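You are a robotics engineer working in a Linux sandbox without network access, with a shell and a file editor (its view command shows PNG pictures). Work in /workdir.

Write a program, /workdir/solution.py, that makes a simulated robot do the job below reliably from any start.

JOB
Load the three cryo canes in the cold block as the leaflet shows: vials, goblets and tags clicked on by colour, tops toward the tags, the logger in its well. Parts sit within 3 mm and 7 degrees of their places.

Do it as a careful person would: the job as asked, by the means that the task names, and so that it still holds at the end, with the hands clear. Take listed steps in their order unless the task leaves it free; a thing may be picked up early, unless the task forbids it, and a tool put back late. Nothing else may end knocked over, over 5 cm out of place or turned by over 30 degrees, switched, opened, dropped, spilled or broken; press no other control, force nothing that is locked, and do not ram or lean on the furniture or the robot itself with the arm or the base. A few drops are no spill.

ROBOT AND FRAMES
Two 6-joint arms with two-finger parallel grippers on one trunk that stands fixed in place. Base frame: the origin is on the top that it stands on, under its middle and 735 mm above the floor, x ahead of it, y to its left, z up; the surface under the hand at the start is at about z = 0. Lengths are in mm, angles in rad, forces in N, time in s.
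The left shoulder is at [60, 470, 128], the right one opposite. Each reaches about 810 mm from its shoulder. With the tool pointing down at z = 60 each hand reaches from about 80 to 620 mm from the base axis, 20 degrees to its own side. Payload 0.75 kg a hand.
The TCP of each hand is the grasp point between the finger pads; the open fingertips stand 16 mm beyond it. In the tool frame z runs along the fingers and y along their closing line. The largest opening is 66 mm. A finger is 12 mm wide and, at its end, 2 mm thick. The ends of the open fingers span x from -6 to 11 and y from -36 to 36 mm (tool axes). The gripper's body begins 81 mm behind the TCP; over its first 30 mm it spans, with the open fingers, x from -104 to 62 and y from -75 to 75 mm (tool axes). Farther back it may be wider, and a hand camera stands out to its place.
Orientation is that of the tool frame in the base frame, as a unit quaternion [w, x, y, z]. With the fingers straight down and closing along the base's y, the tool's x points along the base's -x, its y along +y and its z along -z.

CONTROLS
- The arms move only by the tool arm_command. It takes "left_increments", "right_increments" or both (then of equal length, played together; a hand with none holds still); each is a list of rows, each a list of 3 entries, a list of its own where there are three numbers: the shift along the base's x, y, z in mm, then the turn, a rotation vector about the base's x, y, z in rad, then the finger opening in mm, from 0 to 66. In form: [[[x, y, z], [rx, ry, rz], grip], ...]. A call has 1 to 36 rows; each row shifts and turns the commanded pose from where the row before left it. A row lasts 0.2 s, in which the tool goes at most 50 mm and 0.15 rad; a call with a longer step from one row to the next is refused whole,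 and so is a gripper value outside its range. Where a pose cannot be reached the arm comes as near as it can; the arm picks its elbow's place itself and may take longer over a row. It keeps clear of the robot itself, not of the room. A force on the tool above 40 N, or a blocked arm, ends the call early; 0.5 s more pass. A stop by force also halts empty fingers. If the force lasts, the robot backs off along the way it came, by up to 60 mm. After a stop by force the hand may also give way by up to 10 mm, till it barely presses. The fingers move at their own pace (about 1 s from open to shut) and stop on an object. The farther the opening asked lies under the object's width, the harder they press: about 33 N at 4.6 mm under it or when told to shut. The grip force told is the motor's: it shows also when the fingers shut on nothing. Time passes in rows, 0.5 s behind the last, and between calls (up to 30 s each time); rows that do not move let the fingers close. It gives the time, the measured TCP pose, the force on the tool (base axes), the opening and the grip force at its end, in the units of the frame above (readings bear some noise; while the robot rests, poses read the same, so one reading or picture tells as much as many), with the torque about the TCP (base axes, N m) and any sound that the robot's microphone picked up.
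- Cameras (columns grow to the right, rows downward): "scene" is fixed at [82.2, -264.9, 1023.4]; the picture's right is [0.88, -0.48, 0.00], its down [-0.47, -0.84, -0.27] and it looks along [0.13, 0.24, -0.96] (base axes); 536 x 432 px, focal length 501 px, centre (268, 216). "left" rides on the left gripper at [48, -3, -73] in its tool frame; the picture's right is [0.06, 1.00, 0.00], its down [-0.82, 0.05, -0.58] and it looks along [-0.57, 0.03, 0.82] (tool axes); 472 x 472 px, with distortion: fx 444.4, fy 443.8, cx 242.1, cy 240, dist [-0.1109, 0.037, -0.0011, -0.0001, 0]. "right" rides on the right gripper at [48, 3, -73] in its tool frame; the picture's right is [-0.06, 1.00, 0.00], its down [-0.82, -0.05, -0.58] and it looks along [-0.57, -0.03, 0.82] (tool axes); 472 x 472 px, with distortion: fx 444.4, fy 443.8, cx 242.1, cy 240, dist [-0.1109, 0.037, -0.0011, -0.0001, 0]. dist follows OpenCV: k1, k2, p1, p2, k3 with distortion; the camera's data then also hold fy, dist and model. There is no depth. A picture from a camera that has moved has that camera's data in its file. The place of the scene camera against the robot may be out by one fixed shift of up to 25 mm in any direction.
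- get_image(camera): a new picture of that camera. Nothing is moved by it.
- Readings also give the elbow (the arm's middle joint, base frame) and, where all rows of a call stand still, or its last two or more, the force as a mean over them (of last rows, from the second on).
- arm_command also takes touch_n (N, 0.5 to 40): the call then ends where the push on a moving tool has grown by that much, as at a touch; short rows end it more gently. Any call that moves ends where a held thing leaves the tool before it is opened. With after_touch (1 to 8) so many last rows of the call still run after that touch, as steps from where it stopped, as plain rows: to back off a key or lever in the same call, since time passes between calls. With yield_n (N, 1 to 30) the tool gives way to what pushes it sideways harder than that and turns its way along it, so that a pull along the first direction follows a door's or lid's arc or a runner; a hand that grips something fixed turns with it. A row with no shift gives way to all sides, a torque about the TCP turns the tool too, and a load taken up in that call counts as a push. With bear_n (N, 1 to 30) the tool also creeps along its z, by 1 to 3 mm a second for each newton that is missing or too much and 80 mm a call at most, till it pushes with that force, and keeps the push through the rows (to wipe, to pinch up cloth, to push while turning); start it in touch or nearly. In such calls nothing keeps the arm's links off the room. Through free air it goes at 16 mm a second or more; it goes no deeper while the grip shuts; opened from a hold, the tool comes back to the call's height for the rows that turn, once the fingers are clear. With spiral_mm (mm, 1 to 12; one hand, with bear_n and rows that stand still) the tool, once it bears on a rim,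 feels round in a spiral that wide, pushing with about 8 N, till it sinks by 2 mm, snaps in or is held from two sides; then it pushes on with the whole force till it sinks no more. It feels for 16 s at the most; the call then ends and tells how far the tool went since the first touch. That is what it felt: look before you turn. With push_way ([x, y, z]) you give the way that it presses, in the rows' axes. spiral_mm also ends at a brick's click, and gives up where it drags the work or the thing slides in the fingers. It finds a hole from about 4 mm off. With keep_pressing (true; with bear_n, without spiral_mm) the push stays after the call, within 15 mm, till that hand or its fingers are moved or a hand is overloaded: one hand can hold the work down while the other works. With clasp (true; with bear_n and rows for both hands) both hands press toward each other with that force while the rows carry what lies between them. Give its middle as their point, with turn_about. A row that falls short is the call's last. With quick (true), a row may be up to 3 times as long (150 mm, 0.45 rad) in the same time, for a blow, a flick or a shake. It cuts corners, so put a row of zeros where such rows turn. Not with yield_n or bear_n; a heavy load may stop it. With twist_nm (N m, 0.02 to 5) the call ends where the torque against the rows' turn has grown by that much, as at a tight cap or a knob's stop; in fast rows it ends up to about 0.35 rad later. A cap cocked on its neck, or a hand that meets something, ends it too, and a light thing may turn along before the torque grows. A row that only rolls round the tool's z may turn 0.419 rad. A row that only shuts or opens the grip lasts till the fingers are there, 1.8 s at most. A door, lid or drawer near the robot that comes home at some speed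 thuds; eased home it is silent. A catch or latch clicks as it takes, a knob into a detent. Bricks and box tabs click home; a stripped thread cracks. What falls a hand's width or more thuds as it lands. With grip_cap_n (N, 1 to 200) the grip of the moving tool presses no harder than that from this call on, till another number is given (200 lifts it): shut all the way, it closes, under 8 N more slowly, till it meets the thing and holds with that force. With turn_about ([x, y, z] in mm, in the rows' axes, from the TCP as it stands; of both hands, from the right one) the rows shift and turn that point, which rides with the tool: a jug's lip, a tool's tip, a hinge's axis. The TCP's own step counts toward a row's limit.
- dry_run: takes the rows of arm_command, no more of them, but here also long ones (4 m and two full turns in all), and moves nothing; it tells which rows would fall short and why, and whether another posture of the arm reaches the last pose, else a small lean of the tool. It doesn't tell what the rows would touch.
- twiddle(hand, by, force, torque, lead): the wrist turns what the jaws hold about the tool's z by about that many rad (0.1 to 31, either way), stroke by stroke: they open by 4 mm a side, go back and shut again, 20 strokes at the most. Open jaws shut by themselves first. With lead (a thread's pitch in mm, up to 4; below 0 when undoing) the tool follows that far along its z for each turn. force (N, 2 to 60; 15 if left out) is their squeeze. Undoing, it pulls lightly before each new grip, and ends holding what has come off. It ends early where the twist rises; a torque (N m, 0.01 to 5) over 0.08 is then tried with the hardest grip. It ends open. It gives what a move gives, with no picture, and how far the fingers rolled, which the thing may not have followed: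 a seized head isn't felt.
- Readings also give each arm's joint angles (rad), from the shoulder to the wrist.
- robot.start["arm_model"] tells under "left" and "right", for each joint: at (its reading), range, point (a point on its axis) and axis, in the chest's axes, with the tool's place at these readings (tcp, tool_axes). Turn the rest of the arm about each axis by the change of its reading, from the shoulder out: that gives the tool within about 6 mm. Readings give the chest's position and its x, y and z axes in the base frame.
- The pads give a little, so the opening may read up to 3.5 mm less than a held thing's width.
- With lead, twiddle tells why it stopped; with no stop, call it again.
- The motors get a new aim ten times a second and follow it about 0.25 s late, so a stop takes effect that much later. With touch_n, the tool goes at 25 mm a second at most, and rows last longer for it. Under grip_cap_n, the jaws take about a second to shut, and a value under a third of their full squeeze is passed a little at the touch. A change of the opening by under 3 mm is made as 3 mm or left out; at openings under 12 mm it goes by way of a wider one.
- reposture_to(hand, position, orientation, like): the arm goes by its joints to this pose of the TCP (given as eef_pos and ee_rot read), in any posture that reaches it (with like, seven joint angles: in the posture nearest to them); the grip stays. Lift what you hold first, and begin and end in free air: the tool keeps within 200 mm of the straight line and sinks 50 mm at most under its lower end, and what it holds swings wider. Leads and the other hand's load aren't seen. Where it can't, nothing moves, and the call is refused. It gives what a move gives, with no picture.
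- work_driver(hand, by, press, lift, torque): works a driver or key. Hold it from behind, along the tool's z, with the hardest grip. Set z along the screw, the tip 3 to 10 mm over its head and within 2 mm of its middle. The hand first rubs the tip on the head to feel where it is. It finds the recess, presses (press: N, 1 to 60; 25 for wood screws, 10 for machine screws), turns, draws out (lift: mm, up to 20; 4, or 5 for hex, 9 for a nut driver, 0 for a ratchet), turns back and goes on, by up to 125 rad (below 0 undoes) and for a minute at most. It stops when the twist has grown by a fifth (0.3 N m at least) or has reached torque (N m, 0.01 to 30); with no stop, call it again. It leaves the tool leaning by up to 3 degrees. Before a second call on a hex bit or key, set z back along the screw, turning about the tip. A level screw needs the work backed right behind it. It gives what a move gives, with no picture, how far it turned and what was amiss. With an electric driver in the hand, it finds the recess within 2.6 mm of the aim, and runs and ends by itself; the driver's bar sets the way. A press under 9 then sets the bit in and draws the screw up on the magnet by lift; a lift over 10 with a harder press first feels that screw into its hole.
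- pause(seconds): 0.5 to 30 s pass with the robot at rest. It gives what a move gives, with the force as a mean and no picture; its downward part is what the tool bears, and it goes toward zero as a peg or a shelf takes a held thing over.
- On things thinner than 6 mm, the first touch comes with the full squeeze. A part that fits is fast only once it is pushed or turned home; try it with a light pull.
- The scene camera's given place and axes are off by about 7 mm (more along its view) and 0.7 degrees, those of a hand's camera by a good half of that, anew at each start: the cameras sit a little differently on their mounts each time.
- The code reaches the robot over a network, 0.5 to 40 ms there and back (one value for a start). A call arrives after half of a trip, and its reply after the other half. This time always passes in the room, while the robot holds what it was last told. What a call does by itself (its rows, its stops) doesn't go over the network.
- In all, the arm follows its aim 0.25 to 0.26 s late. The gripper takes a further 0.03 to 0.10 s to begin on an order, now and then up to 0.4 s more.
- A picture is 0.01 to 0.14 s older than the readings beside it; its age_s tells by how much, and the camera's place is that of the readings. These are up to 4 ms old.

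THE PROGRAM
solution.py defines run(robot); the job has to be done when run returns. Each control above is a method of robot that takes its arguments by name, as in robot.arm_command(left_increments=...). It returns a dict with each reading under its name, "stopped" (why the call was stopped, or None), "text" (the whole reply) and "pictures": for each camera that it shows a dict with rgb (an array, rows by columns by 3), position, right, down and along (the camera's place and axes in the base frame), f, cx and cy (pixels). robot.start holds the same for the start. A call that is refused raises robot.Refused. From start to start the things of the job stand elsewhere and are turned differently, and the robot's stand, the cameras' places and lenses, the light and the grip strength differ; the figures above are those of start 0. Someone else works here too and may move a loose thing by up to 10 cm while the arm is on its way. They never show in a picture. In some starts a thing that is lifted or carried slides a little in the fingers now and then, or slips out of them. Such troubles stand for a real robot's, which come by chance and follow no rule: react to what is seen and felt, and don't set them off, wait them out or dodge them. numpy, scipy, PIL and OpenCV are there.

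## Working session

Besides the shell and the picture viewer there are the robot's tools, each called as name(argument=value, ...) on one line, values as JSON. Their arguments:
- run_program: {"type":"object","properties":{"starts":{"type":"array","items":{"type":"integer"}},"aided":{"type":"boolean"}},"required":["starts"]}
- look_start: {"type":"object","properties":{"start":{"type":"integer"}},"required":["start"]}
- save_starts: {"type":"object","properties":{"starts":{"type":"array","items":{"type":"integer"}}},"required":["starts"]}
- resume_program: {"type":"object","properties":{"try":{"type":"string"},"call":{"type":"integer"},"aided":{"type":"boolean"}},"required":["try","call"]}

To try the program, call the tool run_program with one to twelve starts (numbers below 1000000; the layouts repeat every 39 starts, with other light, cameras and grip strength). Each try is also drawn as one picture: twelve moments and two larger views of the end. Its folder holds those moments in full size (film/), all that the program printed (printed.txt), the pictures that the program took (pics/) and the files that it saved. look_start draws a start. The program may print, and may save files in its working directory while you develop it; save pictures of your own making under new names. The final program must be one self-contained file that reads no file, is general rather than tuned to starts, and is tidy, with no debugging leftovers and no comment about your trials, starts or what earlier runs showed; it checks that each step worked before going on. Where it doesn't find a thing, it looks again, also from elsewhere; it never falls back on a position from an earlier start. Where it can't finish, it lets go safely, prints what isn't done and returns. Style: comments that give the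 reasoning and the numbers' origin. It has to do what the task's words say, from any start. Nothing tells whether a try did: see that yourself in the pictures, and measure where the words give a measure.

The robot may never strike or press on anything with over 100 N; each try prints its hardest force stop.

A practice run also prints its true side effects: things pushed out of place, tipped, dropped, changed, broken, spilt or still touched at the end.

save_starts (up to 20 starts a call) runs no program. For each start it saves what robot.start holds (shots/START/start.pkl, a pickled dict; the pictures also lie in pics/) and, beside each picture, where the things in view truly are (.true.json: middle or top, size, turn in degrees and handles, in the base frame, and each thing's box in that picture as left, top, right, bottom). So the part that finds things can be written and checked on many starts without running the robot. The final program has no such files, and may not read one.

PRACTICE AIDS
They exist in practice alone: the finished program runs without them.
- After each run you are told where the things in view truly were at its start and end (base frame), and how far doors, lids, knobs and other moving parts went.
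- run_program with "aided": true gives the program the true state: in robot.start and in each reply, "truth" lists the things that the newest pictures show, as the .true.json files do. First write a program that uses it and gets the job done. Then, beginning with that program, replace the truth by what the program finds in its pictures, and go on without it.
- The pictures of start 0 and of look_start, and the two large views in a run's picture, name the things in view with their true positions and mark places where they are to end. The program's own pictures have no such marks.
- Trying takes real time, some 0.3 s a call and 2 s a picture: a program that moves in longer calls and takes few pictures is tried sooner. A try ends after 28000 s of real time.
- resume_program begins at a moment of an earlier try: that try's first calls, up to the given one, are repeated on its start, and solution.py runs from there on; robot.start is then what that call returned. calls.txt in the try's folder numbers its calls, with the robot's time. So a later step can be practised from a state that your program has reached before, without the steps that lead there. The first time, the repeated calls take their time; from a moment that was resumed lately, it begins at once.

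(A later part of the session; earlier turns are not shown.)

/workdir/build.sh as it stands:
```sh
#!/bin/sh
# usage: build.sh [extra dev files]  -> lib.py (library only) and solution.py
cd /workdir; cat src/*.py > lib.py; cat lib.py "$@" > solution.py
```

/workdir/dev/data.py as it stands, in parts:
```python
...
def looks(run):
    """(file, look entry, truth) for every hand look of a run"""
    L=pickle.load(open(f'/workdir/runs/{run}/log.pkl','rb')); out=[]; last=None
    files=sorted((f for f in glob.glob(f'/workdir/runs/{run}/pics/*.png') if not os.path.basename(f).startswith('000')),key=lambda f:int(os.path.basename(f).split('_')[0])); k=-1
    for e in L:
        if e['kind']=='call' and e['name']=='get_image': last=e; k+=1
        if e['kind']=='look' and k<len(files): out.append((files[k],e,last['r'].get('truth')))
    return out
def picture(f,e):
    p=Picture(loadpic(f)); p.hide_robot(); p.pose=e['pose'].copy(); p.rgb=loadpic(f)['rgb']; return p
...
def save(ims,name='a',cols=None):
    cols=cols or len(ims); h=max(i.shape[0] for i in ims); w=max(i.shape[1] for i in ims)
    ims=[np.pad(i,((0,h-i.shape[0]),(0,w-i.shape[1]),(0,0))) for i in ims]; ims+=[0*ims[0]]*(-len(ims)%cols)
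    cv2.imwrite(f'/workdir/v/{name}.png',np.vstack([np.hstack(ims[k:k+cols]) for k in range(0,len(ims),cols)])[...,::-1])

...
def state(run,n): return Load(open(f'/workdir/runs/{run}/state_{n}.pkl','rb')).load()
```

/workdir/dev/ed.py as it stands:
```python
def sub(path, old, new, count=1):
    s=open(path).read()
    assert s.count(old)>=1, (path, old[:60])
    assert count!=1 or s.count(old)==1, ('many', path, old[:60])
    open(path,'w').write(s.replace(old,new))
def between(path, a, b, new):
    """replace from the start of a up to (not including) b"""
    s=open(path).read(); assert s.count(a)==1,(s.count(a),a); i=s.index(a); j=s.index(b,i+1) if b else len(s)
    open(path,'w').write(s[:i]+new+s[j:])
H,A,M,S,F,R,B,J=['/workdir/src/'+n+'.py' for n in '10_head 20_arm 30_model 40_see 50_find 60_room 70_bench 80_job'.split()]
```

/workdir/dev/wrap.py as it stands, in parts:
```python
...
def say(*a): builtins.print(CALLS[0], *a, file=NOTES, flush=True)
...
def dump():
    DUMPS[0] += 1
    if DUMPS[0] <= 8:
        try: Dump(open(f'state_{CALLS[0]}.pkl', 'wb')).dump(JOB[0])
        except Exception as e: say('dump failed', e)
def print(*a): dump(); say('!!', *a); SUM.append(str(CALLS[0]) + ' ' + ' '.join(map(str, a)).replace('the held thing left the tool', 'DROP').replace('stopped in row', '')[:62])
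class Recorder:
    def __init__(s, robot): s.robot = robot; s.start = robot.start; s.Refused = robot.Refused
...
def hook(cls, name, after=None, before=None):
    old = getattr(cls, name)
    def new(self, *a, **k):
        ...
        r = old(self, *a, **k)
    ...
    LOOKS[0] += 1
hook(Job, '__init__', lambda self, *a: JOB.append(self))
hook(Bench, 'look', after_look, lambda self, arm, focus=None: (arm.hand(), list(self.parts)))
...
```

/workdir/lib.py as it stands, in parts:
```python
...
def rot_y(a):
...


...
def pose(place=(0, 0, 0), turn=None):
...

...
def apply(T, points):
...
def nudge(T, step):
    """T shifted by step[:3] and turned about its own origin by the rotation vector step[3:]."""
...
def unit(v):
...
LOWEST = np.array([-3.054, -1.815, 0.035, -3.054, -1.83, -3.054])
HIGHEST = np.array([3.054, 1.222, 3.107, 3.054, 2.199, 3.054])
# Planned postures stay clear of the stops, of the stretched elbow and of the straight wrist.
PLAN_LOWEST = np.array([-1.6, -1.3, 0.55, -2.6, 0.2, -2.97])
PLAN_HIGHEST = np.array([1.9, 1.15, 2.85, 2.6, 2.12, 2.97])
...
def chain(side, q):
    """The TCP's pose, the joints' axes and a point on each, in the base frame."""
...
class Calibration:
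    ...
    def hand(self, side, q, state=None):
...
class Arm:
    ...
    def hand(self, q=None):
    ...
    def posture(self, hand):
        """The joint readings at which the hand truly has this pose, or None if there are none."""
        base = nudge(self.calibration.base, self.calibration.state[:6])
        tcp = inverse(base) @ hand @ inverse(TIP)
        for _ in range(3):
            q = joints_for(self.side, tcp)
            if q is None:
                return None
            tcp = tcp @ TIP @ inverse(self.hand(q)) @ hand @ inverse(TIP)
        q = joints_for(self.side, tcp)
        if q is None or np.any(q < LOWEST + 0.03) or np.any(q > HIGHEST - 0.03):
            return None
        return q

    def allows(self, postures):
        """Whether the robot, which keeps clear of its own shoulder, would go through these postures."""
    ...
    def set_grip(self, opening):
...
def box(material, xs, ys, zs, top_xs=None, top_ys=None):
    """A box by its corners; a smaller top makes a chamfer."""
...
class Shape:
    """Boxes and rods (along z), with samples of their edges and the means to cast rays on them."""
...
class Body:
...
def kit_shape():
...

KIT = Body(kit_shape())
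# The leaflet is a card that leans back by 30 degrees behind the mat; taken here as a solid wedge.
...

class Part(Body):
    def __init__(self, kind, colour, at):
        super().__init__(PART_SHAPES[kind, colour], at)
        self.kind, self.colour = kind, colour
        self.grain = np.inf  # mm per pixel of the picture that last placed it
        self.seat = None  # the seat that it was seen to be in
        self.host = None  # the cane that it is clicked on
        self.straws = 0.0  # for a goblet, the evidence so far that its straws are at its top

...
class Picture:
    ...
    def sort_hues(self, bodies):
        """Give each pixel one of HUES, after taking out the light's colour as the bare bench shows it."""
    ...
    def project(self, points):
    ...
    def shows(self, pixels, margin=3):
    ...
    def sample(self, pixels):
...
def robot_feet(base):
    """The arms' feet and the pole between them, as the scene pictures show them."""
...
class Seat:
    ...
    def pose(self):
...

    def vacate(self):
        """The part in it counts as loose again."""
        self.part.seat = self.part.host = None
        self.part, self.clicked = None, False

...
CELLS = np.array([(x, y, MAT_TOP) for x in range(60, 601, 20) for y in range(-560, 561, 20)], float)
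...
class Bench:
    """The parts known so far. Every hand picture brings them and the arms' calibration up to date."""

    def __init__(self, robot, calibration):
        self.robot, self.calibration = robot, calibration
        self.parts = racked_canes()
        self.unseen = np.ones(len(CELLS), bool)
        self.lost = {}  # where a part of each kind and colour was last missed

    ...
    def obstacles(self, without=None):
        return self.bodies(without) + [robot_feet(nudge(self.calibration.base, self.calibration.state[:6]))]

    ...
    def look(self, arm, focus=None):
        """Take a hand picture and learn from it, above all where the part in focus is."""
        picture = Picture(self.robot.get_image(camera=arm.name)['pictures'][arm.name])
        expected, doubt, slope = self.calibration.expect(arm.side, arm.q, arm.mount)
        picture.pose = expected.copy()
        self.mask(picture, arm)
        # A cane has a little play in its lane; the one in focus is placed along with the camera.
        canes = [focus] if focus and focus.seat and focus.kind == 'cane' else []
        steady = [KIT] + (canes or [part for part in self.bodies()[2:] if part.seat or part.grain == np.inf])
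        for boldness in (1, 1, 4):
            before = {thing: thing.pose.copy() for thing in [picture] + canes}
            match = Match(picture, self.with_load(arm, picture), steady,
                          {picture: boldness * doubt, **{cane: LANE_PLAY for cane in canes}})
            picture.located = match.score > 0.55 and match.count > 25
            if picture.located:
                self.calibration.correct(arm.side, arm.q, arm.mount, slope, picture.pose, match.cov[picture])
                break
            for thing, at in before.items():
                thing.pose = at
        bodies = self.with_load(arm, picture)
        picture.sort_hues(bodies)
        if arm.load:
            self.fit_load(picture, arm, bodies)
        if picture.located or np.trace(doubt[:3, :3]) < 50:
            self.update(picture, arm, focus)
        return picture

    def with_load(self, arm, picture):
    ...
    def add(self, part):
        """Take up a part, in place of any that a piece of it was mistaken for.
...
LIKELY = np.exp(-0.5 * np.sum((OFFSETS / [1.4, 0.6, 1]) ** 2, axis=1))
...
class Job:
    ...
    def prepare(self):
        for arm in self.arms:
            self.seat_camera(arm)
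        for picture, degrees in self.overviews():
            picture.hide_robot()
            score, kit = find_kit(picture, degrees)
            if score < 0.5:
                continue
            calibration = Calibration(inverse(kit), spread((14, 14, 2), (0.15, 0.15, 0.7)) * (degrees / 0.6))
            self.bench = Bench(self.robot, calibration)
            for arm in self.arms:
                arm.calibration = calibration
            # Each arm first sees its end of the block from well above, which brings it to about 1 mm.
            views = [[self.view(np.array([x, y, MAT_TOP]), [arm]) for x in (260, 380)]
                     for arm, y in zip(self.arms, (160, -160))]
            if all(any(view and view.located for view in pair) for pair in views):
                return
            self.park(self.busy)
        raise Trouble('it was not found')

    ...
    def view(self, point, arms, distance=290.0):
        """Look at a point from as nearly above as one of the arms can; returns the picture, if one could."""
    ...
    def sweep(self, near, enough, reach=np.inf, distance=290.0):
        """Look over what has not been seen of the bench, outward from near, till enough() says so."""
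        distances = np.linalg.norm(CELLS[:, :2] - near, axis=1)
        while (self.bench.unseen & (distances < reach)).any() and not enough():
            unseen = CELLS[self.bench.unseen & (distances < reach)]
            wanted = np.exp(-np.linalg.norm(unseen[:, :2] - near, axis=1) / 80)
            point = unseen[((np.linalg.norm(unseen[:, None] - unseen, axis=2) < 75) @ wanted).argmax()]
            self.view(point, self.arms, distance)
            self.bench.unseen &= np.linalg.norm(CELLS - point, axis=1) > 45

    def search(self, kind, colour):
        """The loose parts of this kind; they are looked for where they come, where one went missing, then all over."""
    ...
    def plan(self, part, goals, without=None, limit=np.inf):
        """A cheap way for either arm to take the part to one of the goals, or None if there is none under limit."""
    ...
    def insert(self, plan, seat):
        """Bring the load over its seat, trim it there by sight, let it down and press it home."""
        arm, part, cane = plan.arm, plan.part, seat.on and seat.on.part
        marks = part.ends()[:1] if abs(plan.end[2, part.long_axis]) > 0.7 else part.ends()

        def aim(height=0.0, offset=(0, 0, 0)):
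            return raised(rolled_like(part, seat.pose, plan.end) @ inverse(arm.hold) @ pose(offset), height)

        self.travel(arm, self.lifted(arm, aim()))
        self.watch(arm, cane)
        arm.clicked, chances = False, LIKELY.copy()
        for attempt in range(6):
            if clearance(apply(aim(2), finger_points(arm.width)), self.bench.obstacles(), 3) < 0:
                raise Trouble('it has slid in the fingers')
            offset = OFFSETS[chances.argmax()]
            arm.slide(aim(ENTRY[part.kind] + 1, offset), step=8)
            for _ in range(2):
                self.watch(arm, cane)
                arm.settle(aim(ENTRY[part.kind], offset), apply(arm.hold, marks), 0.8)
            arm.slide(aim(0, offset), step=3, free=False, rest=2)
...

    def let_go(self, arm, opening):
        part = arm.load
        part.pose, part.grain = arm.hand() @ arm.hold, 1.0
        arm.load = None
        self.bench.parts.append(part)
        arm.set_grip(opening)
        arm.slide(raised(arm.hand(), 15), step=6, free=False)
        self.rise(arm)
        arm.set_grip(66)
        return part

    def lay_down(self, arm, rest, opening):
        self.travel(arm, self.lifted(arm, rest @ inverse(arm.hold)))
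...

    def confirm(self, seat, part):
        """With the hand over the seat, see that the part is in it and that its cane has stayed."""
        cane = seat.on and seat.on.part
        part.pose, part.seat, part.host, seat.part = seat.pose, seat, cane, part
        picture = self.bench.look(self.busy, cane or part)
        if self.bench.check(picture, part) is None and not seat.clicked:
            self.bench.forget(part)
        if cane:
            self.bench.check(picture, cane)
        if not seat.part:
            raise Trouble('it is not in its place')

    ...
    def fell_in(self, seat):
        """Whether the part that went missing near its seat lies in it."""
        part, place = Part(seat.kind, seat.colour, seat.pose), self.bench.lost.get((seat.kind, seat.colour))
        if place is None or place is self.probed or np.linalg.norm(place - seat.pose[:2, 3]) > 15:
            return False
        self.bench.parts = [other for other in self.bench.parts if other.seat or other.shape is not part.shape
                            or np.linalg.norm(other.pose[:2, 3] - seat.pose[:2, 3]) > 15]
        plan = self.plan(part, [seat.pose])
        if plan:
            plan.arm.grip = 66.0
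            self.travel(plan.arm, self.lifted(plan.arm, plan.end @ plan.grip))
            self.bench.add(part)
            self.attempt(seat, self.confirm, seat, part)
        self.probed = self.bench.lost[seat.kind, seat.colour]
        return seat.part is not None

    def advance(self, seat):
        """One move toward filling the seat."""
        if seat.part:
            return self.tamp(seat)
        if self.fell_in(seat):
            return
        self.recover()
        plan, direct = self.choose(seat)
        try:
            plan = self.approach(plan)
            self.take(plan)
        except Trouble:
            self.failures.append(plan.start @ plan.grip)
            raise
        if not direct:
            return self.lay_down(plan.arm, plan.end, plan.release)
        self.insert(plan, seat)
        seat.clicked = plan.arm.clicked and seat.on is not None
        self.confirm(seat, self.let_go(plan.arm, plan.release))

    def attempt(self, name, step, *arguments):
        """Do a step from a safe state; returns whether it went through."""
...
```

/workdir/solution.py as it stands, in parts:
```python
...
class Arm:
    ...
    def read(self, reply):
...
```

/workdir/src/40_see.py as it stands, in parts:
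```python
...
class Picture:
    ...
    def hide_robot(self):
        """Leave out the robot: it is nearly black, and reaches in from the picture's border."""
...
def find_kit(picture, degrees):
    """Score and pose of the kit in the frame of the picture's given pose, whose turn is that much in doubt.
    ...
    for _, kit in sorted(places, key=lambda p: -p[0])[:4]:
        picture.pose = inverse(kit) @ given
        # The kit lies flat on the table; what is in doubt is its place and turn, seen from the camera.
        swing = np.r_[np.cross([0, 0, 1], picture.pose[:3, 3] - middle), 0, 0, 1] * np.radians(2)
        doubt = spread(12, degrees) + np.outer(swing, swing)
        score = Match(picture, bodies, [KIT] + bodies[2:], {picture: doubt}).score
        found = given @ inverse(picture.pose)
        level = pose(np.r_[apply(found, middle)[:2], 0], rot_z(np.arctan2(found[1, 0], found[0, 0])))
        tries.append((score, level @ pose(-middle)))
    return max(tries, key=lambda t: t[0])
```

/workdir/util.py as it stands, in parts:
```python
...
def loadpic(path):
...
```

View /workdir/v/a.png

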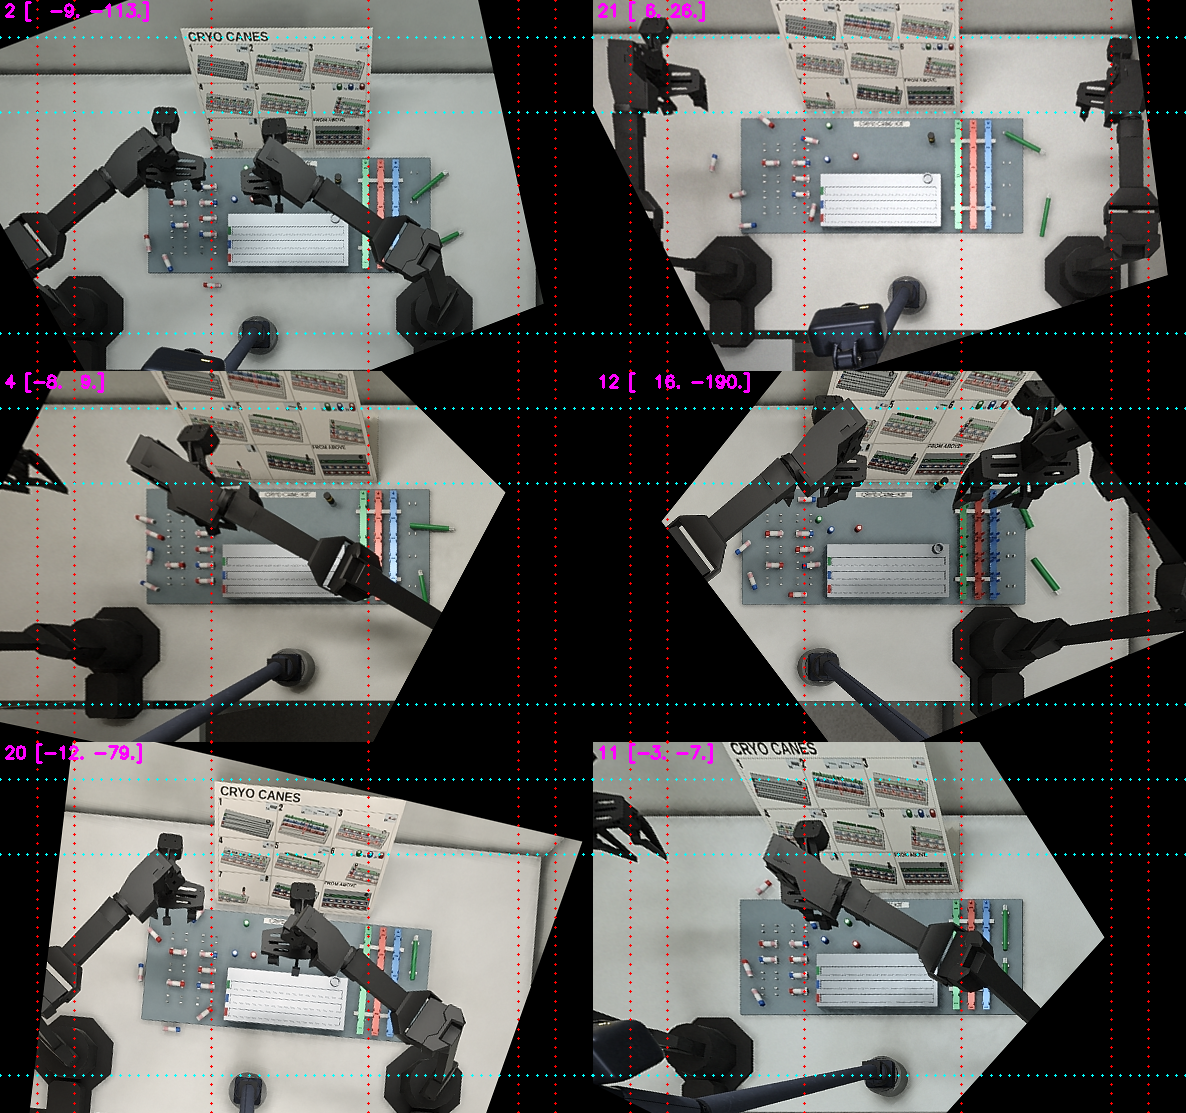

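```bash
cd /workdir/dev && export OMP_NUM_THREADS=1 OPENBLAS_NUM_THREADS=1 && cat > t52.py <<'E'
from data import *
# hand pictures that show the leaflet's lower corners, rectified on the table
ims=[]
for run in sys.argv[1:]:
    run='0'+run.replace('_','_start'); Ls=looks(run)
    for corner in ((505,215),(505,-200)):
        best=None
        for k,(f,e,t) in enumerate(Ls):
            if not e['score']: continue
            T=e['pose']; d=np.r_[corner,0]-T[:3,3]; c=unit(d)@T[:3,2]; r=np.linalg.norm(d)
            if c>0.88 and (d@T[:3,1])<0.05*r and r<450 and (best is None or r<best[0]): best=(r,k)
        if best is None: ims.append(np.zeros((200,200,3),np.uint8)); continue
        f,e,t=Ls[best[1]]; p=picture(f,e)
        ys=corner[1]+np.arange(50,-50,-.5); xs=corner[0]+np.arange(50,-50,-.5)
        uv=p.project(np.stack(np.broadcast_arrays(xs[:,None],ys[None],0),-1)).astype(np.float32); im=cv2.remap(p.rgb,uv[...,0],uv[...,1],cv2.INTER_CUBIC)
        for a in range(0,200,20):
            for b in range(0,200,20): cv2.circle(im,(a,b),2 if a==b==100 else 1,(255,255,0),-1)
        cv2.putText(im,f'{run[4:]} {best[1]}',(4,16),0,.45,(255,0,255),1); ims.append(im)
save(ims,cols=6)
E
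python t52.py 18_4 18_7 18_17 18_66 17_99 17_55 17_51 17_39 17_62 17_42 14_53 14_73
```

```text
(no output)
```

View /workdir/v/a.png

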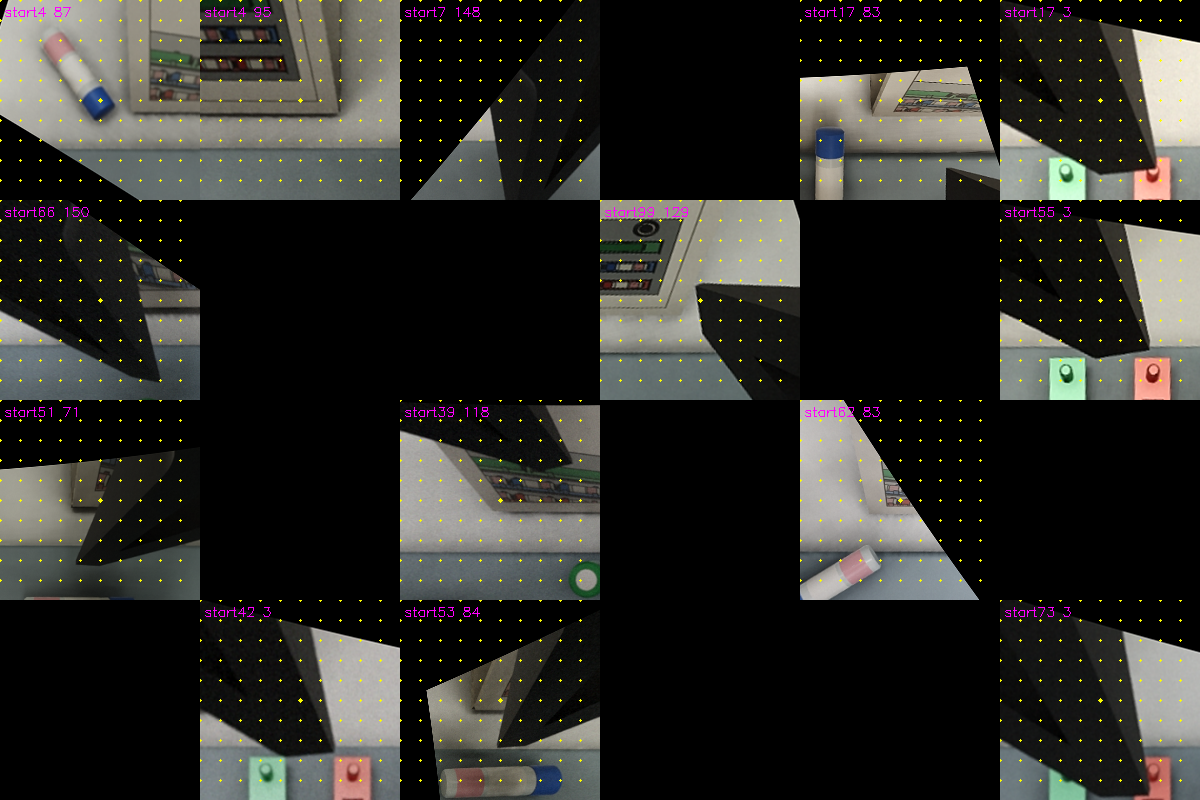

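```bash
cd /workdir && export OMP_NUM_THREADS=1 OPENBLAS_NUM_THREADS=1 && cat > /tmp/e2.py <<'E'
from ed import *
sub(S, '''        tries.append((score, level @ pose(-middle)))
    return max(tries, key=lambda t: t[0])
''', '''        tries.append((score, level @ pose(-middle), picture.pose))
    score, kit, picture.pose = max(tries, key=lambda t: t[0])
    return score, kit
''')
E
PYTHONPATH=dev python /tmp/e2.py && ./build.sh && sed -n 1,75p src/40_see.py && cd dev && cat > t53.py <<'E'
from data import *
out={}
for s in range(39):
    f=f'/workdir/shots/{s}/pics/000_scene.png'; p=Picture(loadpic(f)); p.hide_robot()
    score,kit=find_kit(p,0.6); out[s]=(score,kit,p.pose)
pickle.dump(out,open('/tmp/scene_poses.pkl','wb'))
print({s:round(v[0],2) for s,v in out.items()})
E
time python t53.py
```

```text
# ---------------------------------------------------------------- matching shapes to pictures

class Picture:
    def __init__(self, data):
        self.height, self.width = data['rgb'].shape[:2]
        self.focal = np.array([data['f'], data.get('fy', data['f'])], float)
        self.centre = np.array([data['cx'], data['cy']]) - 0.5
        self.distortion = np.array(data.get('dist', np.zeros(5)), float)
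        u, _, vt = np.linalg.svd(np.stack([data['right'], data['down'], data['along']], 1))
        self.pose = pose(data['position'], u @ vt)
        self.image = cv2.GaussianBlur(data['rgb'].astype(np.float32), (0, 0), 0.7)
        self.hidden = np.zeros((self.height, self.width), bool)
        self.hues = None
        self.located = False  # whether the camera was placed by the kit in view
        self.load_score = 0.0  # share of the held part's edges that were found

    def hide_robot(self):
        """Leave out the robot: it is nearly black, and reaches in from the picture's border."""
        level = self.image.max(2)
        dark = (level < 0.26 * np.percentile(level, 92)).astype(np.uint8)
        _, labels, stats, _ = cv2.connectedComponentsWithStats(
            cv2.morphologyEx(dark, cv2.MORPH_OPEN, np.ones((5, 5), np.uint8)))
        robot = np.isin(np.arange(len(stats)), np.r_[labels[[0, -1]].ravel(), labels[:, [0, -1]].ravel()])
        robot &= stats[:, cv2.CC_STAT_AREA] > 1500
        robot[0] = False
        self.hidden = cv2.dilate(robot[labels].astype(np.uint8), np.ones((9, 9), np.uint8)) > 0

    def cover(self, points, margin):
        """The pixels within so many of the convex outline of these points."""
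        mask = np.zeros((self.height, self.width), np.uint8)
        cv2.fillConvexPoly(mask, cv2.convexHull(np.rint(self.project(points)).astype(np.int32)), 1)
        return cv2.dilate(mask, np.ones((2 * margin + 1,) * 2, np.uint8)) > 0

    def grid(self, step):
        return np.stack(np.meshgrid(np.arange(0, self.width, step), np.arange(0, self.height, step)), -1)

    def sort_hues(self, bodies):
        """Give each pixel one of HUES, after taking out the light's colour as the bare bench shows it."""
        logs = np.log(self.image + 8)
        pixels = self.grid(12).reshape(-1, 2)
        depth, material, _, _ = cast(self.pose[:3, 3], self.rays(pixels), bodies)
        bare = self.shows(pixels) & (depth < 1200) & np.isin(material, [MATERIAL[m] for m in ('table', 'mat', 'steel')])
        if bare.sum() > 20:
            logs -= np.median(self.at(logs, pixels[bare]) - np.log(SHADES[material[bare], 0] + 8), axis=0)
        # Chroma is counted from midway between the mat's and the table's, which lie 0.11 apart.
        redness, blueness = logs[..., 0] - logs[..., 1] + 0.05, logs[..., 2] - logs[..., 1] - 0.01
        strength, angle = np.hypot(redness, blueness), np.degrees(np.arctan2(blueness, redness))
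        level = np.exp(logs.max(2))
        coloured = strength > 0.12 + 8 / level
        reddish = coloured & (np.abs(angle) < 35)
        self.hues = np.select([reddish & (strength > 0.53), reddish, coloured & (angle > 90) & (angle < 165),
                               coloured & (np.abs(angle + 80) < 30), coloured & (angle < -110), level < 68],
                              [RED, PINK, BLUE, YELLOW, GREEN, BLACK], GREY)

    def grain(self, point):
        """Millimetres per pixel at that point."""
        return np.linalg.norm(point - self.pose[:3, 3]) / self.focal[0]

    def project(self, points):
        local = (np.asarray(points, float) - self.pose[:3, 3]) @ self.pose[:3, :3]
        xy = np.clip(local[..., :2] / np.maximum(local[..., 2:], 1e-3), -1.3, 1.3)
        x, y = xy[..., 0], xy[..., 1]
        k1, k2, p1, p2, k3 = self.distortion
        r2 = x * x + y * y
        scale = 1 + r2 * (k1 + r2 * (k2 + r2 * k3))
        return np.stack([x * scale + 2 * p1 * x * y + p2 * (r2 + 2 * x * x),
                         y * scale + p1 * (r2 + 2 * y * y) + 2 * p2 * x * y], -1) * self.focal + self.centre

    def rays(self, pixels):
        matrix = np.r_[np.c_[np.diag(self.focal), self.centre], [[0, 0, 1]]]
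        xy = cv2.undistortPoints(np.asarray(pixels, float).reshape(-1, 1, 2), matrix, self.distortion)[:, 0]
        return unit(np.c_[xy, np.ones(len(xy))] @ self.pose[:3, :3].T)

    def on_level(self, pixels, z):
{0: np.float64(0.69), 1: np.float64(0.79), 2: np.float64(0.71), 3: np.float64(0.89), 4: np.float64(0.76), 5: np.float64(0.88), 6: np.float64(0.91), 7: np.float64(0.9), 8: np.float64(0.88), 9: np.float64(0.84), 10: np.float64(0.85), 11: np.float64(0.87), 12: np.float64(0.9), 13: np.float64(0.81), 14: np.float64(0.78), 15: np.float64(0.74), 16: np.float64(0.92), 17: np.float64(0.89), 18: np.float64(0.86), 19: np.float64(0.9), 20: np.float64(0.75), 21: np.float64(0.86), 22: np.float64(0.85), 23: np.float64(0.9), 24: np.float64(0.8), 25: np.float64(0.88), 26: np.float64(0.92), 27: np.float64(0.8), 28: np.float64(0.85), 29: np.float64(0.81), 30: np.float64(0.86), 31: np.float64(0.81), 32: np.float64(0.76), 33: np.float64(0.86), 34: np.float64(0.89), 35: np.float64(0.84), 36: np.float64(0.88), 37: np.float64(0.84), 38: np.float64(0.84)}
real	2m21.297s
user	2m22.043s
sys	0m0.724s
```

```bash
cd /workdir/dev && export OMP_NUM_THREADS=1 OPENBLAS_NUM_THREADS=1 && cat > t54.py <<'E'
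from data import *
P=pickle.load(open('/tmp/scene_poses.pkl','rb')); ims=[]
for s in map(int,sys.argv[1:]):
    f=f'/workdir/shots/{s}/pics/000_scene.png'; p=Picture(loadpic(f)); p.hide_robot(); p.pose=P[s][2]; rgb=loadpic(f)['rgb'].copy(); rgb[p.hidden]=(60,0,60)
    ys=np.arange(300,-300,-2.); ss=np.arange(340,-20,-2.)
    X=apply(pose((498,0,0),rot_y(np.radians(30))),np.stack(np.broadcast_arrays(0,ys[None],ss[:,None]),-1))
    uv=p.project(X).astype(np.float32); im=cv2.remap(rgb,uv[...,0],uv[...,1],cv2.INTER_CUBIC)
    for y in (-200,200):
        for z in range(0,301,20): cv2.circle(im,(int((300-y)/2),int((340-z)/2)),1,(255,0,0),-1)
    cv2.putText(im,f'{s}',(4,16),0,.55,(255,0,255),2); ims.append(im)
save(ims,cols=4)
E
python t54.py 0 2 3 4 14 17 20 21 24 26 32 33 36 9 31 38
```

```text
(no output)
```

View /workdir/v/a.png

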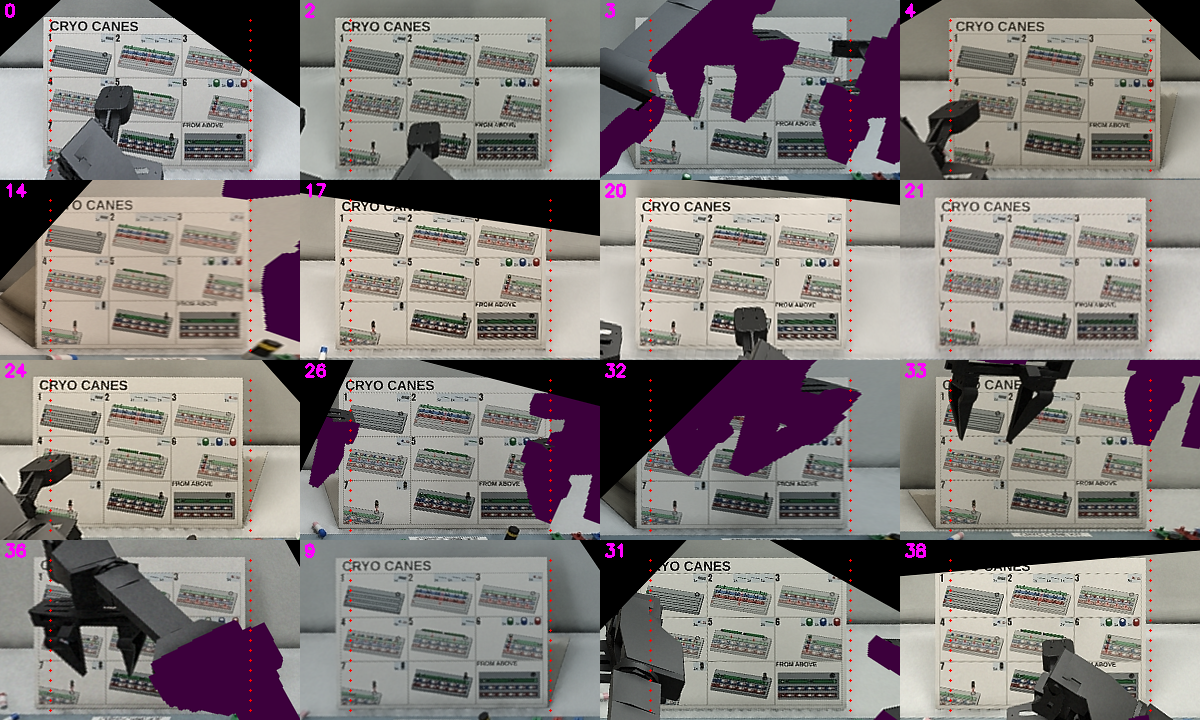

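```bash
cd /workdir && export OMP_NUM_THREADS=1 OPENBLAS_NUM_THREADS=1 && grep -n "LEAFLET" src/*.py dev/wrap.py | cut -c1-150; python - <<'E'
import pickle,glob,numpy as np,collections
for d in sorted(glob.glob('/workdir/runs/01[3478]_*')):
    L=pickle.load(open(d+'/log.pkl','rb')); dy=[e['dy'] for e in L if e['kind']=='look'][-1]
    R=[e['r'] for e in L if e['kind']=='call' and 'left_elbow' in e['r']]
    le=np.array([r['left_elbow'] for r in R]); re=np.array([r['right_elbow'] for r in R]); rt=np.array([r['right_eef_pos'] for r in R])
    lean=[l for e in L if e['kind']=='call' for l in e['r']['text'].split('\n') if 'leant' in l]
    print(d[-11:],dy,'L elbow minx',le[:,0].min(),'maxy',le[:,1].max(),'R minx',re[:,0].min(),'miny(kit)',re[:,1].min()-dy,'hand',round(rt[:,1].min()-dy),len(lean))
E
python - <<'E'
import json
DY={**{s:50 for s in (16,17,21,22,28)},23:-50,**{s:-100 for s in (0,2,7,8,10,13,14,15,19,20,33)},12:-200,27:-200}
import numpy as np
for s in range(39):
    d=json.load(open(f'/workdir/shots/{s}/pics/000_scene.true.json')); d=d if isinstance(d,list) else d.get('things',d)
    o=[]
    for x in d:
        c=np.array(x['centre']); k=c-[0,DY.get(s,0),0]
        r=min(np.hypot(c[0]-60,c[1]-470),np.hypot(c[0]-60,c[1]+470))
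        if (k[0]>470 and k[1]<275) or r<185 or k[1]<-430 or k[1]>480: o.append((x['name'].split()[-1],k[:2].round().astype(int).tolist(),round(x['yaw']),'r',round(r)))
    if o: print(s,*o)
E
```

```text
src/30_model.py:208:LEAFLET = Body(Shape([box('paper', (0, 150), (-195, 230), (0, 312))]), pose((496, 0, 0), rot_y(np.radians(29))))
src/40_see.py:305:    given, bodies, tries = picture.pose, [KIT, LEAFLET] + racked_canes(), []
src/70_bench.py:69:        return [KIT, LEAFLET] + free + self.riders(free)
dev/wrap.py:10:        if o is KIT or o is LEAFLET: return ('g', 'KIT' if o is KIT else 'LEAFLET')
/013_start0 -100 L elbow minx -2.9 maxy 480.9 R minx -12.0 miny(kit) -388.0 hand -372 0
013_start12 -200 L elbow minx -3.1 maxy 471.2 R minx -2.1 miny(kit) -292.2 hand -422 0
013_start16 50 L elbow minx -73.8 maxy 571.8 R minx 0.1 miny(kit) -520.1 hand -520 0
013_start23 -50 L elbow minx -2.0 maxy 475.2 R minx 0.0 miny(kit) -419.9 hand -421 0
/013_start3 0 L elbow minx -1.9 maxy 520.9 R minx -1.1 miny(kit) -481.0 hand -472 0
/013_start5 0 L elbow minx -3.0 maxy 537.0 R minx -1.2 miny(kit) -470.2 hand -473 0
/014_start0 -100 L elbow minx -2.2 maxy 493.9 R minx -28.0 miny(kit) -387.1 hand -370 0
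014_start12 -200 L elbow minx -3.0 maxy 470.3 R minx -1.9 miny(kit) -308.0 hand -430 0
014_start16 50 L elbow minx -28.1 maxy 524.9 R minx -3.0 miny(kit) -521.1 hand -520 0
014_start23 -50 L elbow minx -3.0 maxy 484.1 R minx -2.1 miny(kit) -442.1 hand -421 0
014_start41 -100 L elbow minx -1.2 maxy 470.2 R minx -6.0 miny(kit) -371.9 hand -402 0
014_start53 -100 L elbow minx -3.1 maxy 470.2 R minx -0.9 miny(kit) -386.0 hand -455 0
014_start60 50 L elbow minx -92.1 maxy 524.1 R minx -6.2 miny(kit) -570.9 hand -520 0
014_start73 0 L elbow minx -3.0 maxy 497.9 R minx -3.0 miny(kit) -472.1 hand -473 0
017_start39 -100 L elbow minx -1.1 maxy 489.9 R minx -30.1 miny(kit) -390.0 hand -370 0
017_start42 0 L elbow minx -3.0 maxy 519.2 R minx -1.9 miny(kit) -484.8 hand -471 0
017_start51 -200 L elbow minx -2.1 maxy 470.2 R minx -3.0 miny(kit) -293.1 hand -427 0
017_start55 50 L elbow minx -45.0 maxy 527.0 R minx -1.1 miny(kit) -520.9 hand -520 0
017_start62 -50 L elbow minx -1.0 maxy 485.0 R minx -1.1 miny(kit) -441.9 hand -420 0
017_start99 50 L elbow minx -41.1 maxy 542.9 R minx -6.0 miny(kit) -567.0 hand -521 0
018_start17 50 L elbow minx -1.8 maxy 533.1 R minx -1.0 miny(kit) -541.0 hand -522 0
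/018_start4 0 L elbow minx -163.1 maxy 572.9 R minx -169.0 miny(kit) -595.1 hand -535 23
018_start66 -200 L elbow minx -1.9 maxy 470.2 R minx -27.0 miny(kit) -299.9 hand -355 0
/018_start7 -100 L elbow minx -10.1 maxy 554.0 R minx -11.1 miny(kit) -378.2 hand -370 0
4 ('vial', [216, 382], -115, 'r', 179) ('vial', [516, 226], 36, 'r', 517)
5 ('vial', [211, 368], 139, 'r', 182)
6 ('vial', [217, 388], -32, 'r', 177)
7 ('vial', [158, 430], 60, 'r', 171) ('vial', [472, 266], 34, 'r', 512)
9 ('vial', [173, 339], 102, 'r', 173)
12 ('logger', [475, -112], -101, 'r', 444)
13 ('vial', [471, 272], -148, 'r', 508) ('goblet', [217, -342], -120, 'r', 159)
14 ('goblet', [311, -447], 39, 'r', 263)
15 ('goblet', [360, -431], -20, 'r', 306)
16 ('vial', [196, 357], -167, 'r', 150)
17 ('vial', [175, 276], -128, 'r', 184) ('vial', [471, 251], 179, 'r', 444)
18 ('vial', [193, 354], -53, 'r', 176)
21 ('vial', [189, 379], 93, 'r', 135)
22 ('vial', [185, 321], 44, 'r', 159)
23 ('goblet', [471, -350], -138, 'r', 417)
24 ('vial', [177, 359], -111, 'r', 161)
26 ('vial', [489, 265], 9, 'r', 475)
27 ('goblet', [218, -345], 49, 'r', 175)
28 ('vial', [190, 298], -169, 'r', 178) ('vial', [228, 394], 171, 'r', 170) ('goblet', [313, -453], 40, 'r', 262)
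29 ('vial', [200, 352], 118, 'r', 183)
35 ('vial', [208, 391], 111, 'r', 168)
36 ('goblet', [173, -339], 159, 'r', 173)
37 ('vial', [188, 362], 55, 'r', 167)
38 ('vial', [200, 366], 43, 'r', 174)
```

```bash
cd /workdir && export OMP_NUM_THREADS=1 OPENBLAS_NUM_THREADS=1 && cat > /tmp/e3.py <<'E'
from ed import *
between(M, "KIT = Body(kit_shape())", "class Part(Body):", '''def leaflet(middle, slack):
    """A card that leans back by 30 degrees behind the mat, taken as a solid wedge and wider by the slack."""
    wedge = box('paper', (0, 150), (-210 - slack, 210 + slack), (0, 312))
    return Body(Shape([wedge]), pose((496, middle, 0), rot_y(np.radians(29))))


KIT = Body(kit_shape())
LEAFLET = leaflet(0, 35)  # all the room that it may take up, till it has been seen
# The table stands in a corner: the walls begin at its far edge and at its right end.
BACK_WALL, SIDE_WALL = 700.0, -640.0
WALLS = Body(Shape([box('white', (BACK_WALL, BACK_WALL + 200), (SIDE_WALL, 1000), (0, 900)),
                    box('white', (-300, BACK_WALL), (SIDE_WALL - 200, SIDE_WALL), (0, 900))]))


''')
open(S,'a').write('''

def find_leaflet(picture):
    """The leaflet, placed by its darkest panel: 124 mm wide, at the bottom, 16 mm from the card's right edge."""
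    ys = np.arange(-260.0, 0)
    pixels = picture.project(apply(LEAFLET.pose, [[[2, y, z] for y in ys] for z in range(28, 82, 3)]))
    levels = np.log(picture.sample(pixels).mean(2) + 8).mean(0)
    # Two margins of 9 mm with the panel between them; the darker of the margins counts.
    windows = np.lib.stride_tricks.sliding_window_view(levels, 9 + 124 + 9)
    steps = np.minimum(windows[:, :9].mean(1), windows[:, -9:].mean(1)) - windows[:, 9:-9].mean(1)
    best = steps.argmax()
    if steps[best] < 0.35 or picture.shows(pixels[:, best:best + 142]).mean() < 0.9:
        return LEAFLET
    return leaflet(ys[best] + 9 - 16 + 210, 4)
''')
sub(B, "    def __init__(self, robot, calibration):\n        self.robot, self.calibration = robot, calibration\n", "    def __init__(self, robot, calibration, card):\n        self.robot, self.calibration, self.leaflet = robot, calibration, card\n")
sub(B, "return [KIT, LEAFLET] + free", "return [KIT, self.leaflet] + free")
sub(B, "        return self.bodies(without) + [robot_feet(nudge(self.calibration.base, self.calibration.state[:6]))]",
       "        base = nudge(self.calibration.base, self.calibration.state[:6])\n        return self.bodies(without) + [WALLS, robot_feet(base)]")
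sub(B, '''        bodies = self.with_load(arm, picture)
        picture.sort_hues(bodies)
''', '''        if picture.located and self.leaflet is LEAFLET:
            self.leaflet = find_leaflet(picture)
        bodies = self.with_load(arm, picture)
        picture.sort_hues(bodies)
''')
sub(J, "self.bench = Bench(self.robot, calibration)", "self.bench = Bench(self.robot, calibration, find_leaflet(picture))")
# elbow
sub(A, "PLAN_LOWEST = np.array([-1.6, -1.3, 0.55,", "PLAN_LOWEST = np.array([-1.6, -0.7, 0.55,")
sub(A, "# Planned postures stay clear of the stops, of the stretched elbow and of the straight wrist.",
       "# Planned postures stay clear of the stops, the stretched elbow and the straight wrist, and do not\n# put the elbow out behind the table, where no camera looks.")
sub(A, '''        if q is None or np.any(q < LOWEST + 0.03) or np.any(q > HIGHEST - 0.03):
            return None
        return q
''', '''        if q is None or np.any(q < LOWEST + 0.03) or np.any(q > HIGHEST - 0.03):
            return None
        # The elbow, some 50 mm thick each way, keeps 30 mm from the wall.
        return q if apply(base, chain(self.side, q)[2][2])[1] > SIDE_WALL + 80 else None
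''')
sub(J, '''            self.view(point, self.arms, distance)
            self.bench.unseen &= np.linalg.norm(CELLS - point, axis=1) > 45
''', '''            self.bench.unseen &= np.linalg.norm(CELLS - point, axis=1) > 45
            self.view(point, self.arms, distance)
''')
# clicks are recorded at once
sub(B, '''    def vacate(self):''', '''    def occupy(self, part, clicked):
        part.pose, part.seat, part.host = self.pose, self, self.on and self.on.part
        self.part, self.clicked = part, clicked and self.on is not None

    def vacate(self):''')
sub(J, '''    def let_go(self, arm, opening):
        part = arm.load
        part.pose, part.grain = arm.hand() @ arm.hold, 1.0
        arm.load = None
''', '''    def let_go(self, arm, opening, seat=None):
        part = arm.load
        part.pose, part.grain = arm.hand() @ arm.hold, 1.0
        if seat:
            seat.occupy(part, arm.clicked)
        arm.load = None
''')
sub(J, '''        arm.set_grip(66)
        return part

    def lay_down''', '''        arm.set_grip(66)
        return part

    def lay_down''')
sub(J, '''    def confirm(self, seat, part):
        """With the hand over the seat, see that the part is in it and that its cane has stayed."""
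        cane = seat.on and seat.on.part
        part.pose, part.seat, part.host, seat.part = seat.pose, seat, cane, part
''', '''    def confirm(self, seat):
        """With the hand over the seat, see that the part is in it and that its cane has stayed."""
        part, cane = seat.part, seat.on and seat.on.part
''')
sub(J, '''            self.bench.add(part)
            self.attempt(seat, self.confirm, seat, part)
''', '''            self.bench.add(part)
            seat.occupy(part, False)
            self.attempt(seat, self.confirm, seat)
''')
sub(J, '''        self.insert(plan, seat)
        seat.clicked = plan.arm.clicked and seat.on is not None
        self.confirm(seat, self.let_go(plan.arm, plan.release))
''', '''        plan.arm.clicked = False
        try:
            self.insert(plan, seat)
        except Trouble:
            # What has clicked is fast on its cane, whatever stopped the arm after that.
            if not (seat.on and plan.arm.clicked):
                raise
        self.let_go(plan.arm, plan.release, seat)
        self.confirm(seat)
''')
sub(J, "        arm.clicked, chances = False, LIKELY.copy()\n", "        chances = LIKELY.copy()\n")
sub('/workdir/dev/wrap.py', "if o is KIT or o is LEAFLET: return ('g', 'KIT' if o is KIT else 'LEAFLET')", "if o is KIT or o is LEAFLET or o is WALLS: return ('g', 'KIT' if o is KIT else 'WALLS' if o is WALLS else 'LEAFLET')")
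sub('/workdir/dev/wrap.py', "hook(Job, '__init__',", "hook(Job, 'prepare', lambda self, *a: say('leaflet', self.bench.leaflet is not LEAFLET and self.bench.leaflet.pose[1, 3]))\nhook(Job, '__init__',")
E
PYTHONPATH=dev python /tmp/e3.py && ./build.sh && cd dev && cat > t55.py <<'E'
from data import *
import time
P=pickle.load(open('/tmp/scene_poses.pkl','rb'))
for s in range(39):
    f=f'/workdir/shots/{s}/pics/000_scene.png'; p=Picture(loadpic(f)); p.hide_robot(); p.pose=P[s][2]
    b=find_leaflet(p); print(s, '-' if b is LEAFLET else b.pose[1,3], end='; ')
print()
for run in ('018_start4','017_start39','017_start99','018_start17','017_start62'):
    o=[]
    for k,(f,e,t) in enumerate(looks(run)):
        if e['score']:
            b=find_leaflet(picture(f,e))
            if b is not LEAFLET: o.append((k,b.pose[1,3]))
    print(run,*o)
print(WALLS.shape.fixed_edges.shape)
E
python t55.py
```

```text
0 4.0; 1 19.0; 2 19.0; 3 -; 4 -10.0; 5 20.0; 6 -; 7 -45.0; 8 8.0; 9 15.0; 10 19.0; 11 21.0; 12 20.0; 13 -; 14 16.0; 15 61.0; 16 19.0; 17 18.0; 18 -; 19 17.0; 20 18.0; 21 19.0; 22 -16.0; 23 -; 24 26.0; 25 20.0; 26 -; 27 24.0; 28 25.0; 29 20.0; 30 21.0; 31 18.0; 32 17.0; 33 17.0; 34 -; 35 -; 36 -; 37 20.0; 38 -; 
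018_start4 (89, np.float64(-16.0)) (95, np.float64(-11.0))
017_start39 (51, np.float64(-2.0))
017_start99 (129, np.float64(19.0))
018_start17
017_start62
(3872, 7)
```

```bash
cd /workdir && export OMP_NUM_THREADS=1 OPENBLAS_NUM_THREADS=1 && cat > /tmp/e4.py <<'E'
from ed import *
between(S, "def find_leaflet(picture):", None, '''def find_leaflet(picture):
    """The leaflet, placed by the two sides of its darkest panel, 70 and 194 mm right of its middle."""
    middles, steps = np.arange(-35.0, 36), []
    for side, inward in ((-70, -1), (-194, 1)):
        ys = middles[:, None, None] + side + inward * np.array([[-7, -5, -3], [3, 5, 7]])
        points = np.stack(np.broadcast_arrays(2, ys[..., None], np.arange(28, 82, 3)), -1)
        pixels = picture.project(apply(LEAFLET.pose, points))
        levels = np.log(picture.sample(pixels.reshape(-1, 18, 2)).mean(-1) + 8).reshape(points.shape[:-1]).mean(2)
        steps.append(np.percentile((levels[:, 0] - levels[:, 1]) * picture.shows(pixels).all((1, 2)), 25, axis=1))
    scores = gaussian_filter1d(np.min(steps, axis=0), 2)
    return leaflet(middles[scores.argmax()], 5) if scores.max() > 0.15 else LEAFLET
''')
E
PYTHONPATH=dev python /tmp/e4.py && sed -n 76,100p src/40_see.py && ./build.sh && cd dev && sed -i 's/^print(WALLS.*//' t55.py && cat >> t55.py <<'E'
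for d in sorted(glob.glob('/workdir/runs/01[478]_*')):
    f=sorted(glob.glob(d+'/pics/*scene.png'))[-1]; p=Picture(loadpic(f)); p.hide_robot(); find_kit(p,.6); b=find_leaflet(p); print(int(d.split('start')[1])%39, '-' if b is LEAFLET else b.pose[1,3], end='; ')
E
python t55.py
```

```text
        rays = self.rays(pixels)
        return self.pose[:3, 3] + rays * (z - self.pose[2, 3]) / np.minimum(rays[:, 2:], -1e-3)

    def at(self, layer, pixels):
        """The layer's values at the nearest pixels."""
        return layer[np.clip(np.rint(pixels[..., 1]), 0, self.height - 1).astype(int),
                     np.clip(np.rint(pixels[..., 0]), 0, self.width - 1).astype(int)]

    def shows(self, pixels, margin=3):
        inside = ((pixels > margin) & (pixels < np.array([self.width, self.height]) - 1 - margin)).all(-1)
        return inside & ~self.at(self.hidden, pixels)

    def sample(self, pixels):
        pixels = pixels.astype(np.float32)
        return cv2.remap(self.image, pixels[..., 0], pixels[..., 1], cv2.INTER_LINEAR,
                         borderMode=cv2.BORDER_REPLICATE)


def cast(eye, rays, bodies):
    """Distance, material, normal and body (-1: the table) of what each ray meets first."""
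    depth = eye[2] / np.maximum(-rays[:, 2], 1e-6)
    material, normal = np.full(len(rays), MATERIAL['table']), np.tile([0, 0, 1.0], (len(rays), 1))
    owner = np.full(len(rays), -1)
    for index, body in enumerate(bodies):
        middle = apply(body.pose, body.shape.bounds.mean(0)) - eye
0 3.0; 1 17.0; 2 18.0; 3 -; 4 -11.0; 5 17.0; 6 -; 7 -; 8 6.0; 9 14.0; 10 17.0; 11 18.0; 12 -; 13 -; 14 15.0; 15 -; 16 17.0; 17 17.0; 18 -; 19 16.0; 20 17.0; 21 17.0; 22 -18.0; 23 -; 24 24.0; 25 19.0; 26 -; 27 23.0; 28 23.0; 29 17.0; 30 18.0; 31 16.0; 32 14.0; 33 16.0; 34 -; 35 -; 36 -; 37 18.0; 38 -; 
018_start4 (89, np.float64(-16.0)) (95, np.float64(-12.0))
017_start39 (51, np.float64(-2.0))
017_start99 (129, np.float64(19.0))
018_start17
017_start62
0 2.0; 12 16.0; 16 17.0; 23 16.0; 2 17.0; 14 17.0; 21 17.0; 34 17.0; 0 3.0; 3 17.0; 12 18.0; 16 17.0; 23 17.0; 21 17.0; 17 17.0; 4 -12.0; 27 26.0; 7 -; 
```

```bash
cd /workdir && cat > /tmp/e5.py <<'E'
from ed import *
sub(S, "70 and 194 mm right of its middle", "72 and 196 mm right of its middle")
sub(S, "((-70, -1), (-194, 1))", "((-72, -1), (-196, 1))")
sub(S, "leaflet(middles[scores.argmax()], 5)", "leaflet(middles[scores.argmax()], 6)")
E
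PYTHONPATH=dev python /tmp/e5.py && ./build.sh dev/wrap.py && python -c "import ast;ast.parse(open('solution.py').read())"
```

```text
(no output)
```

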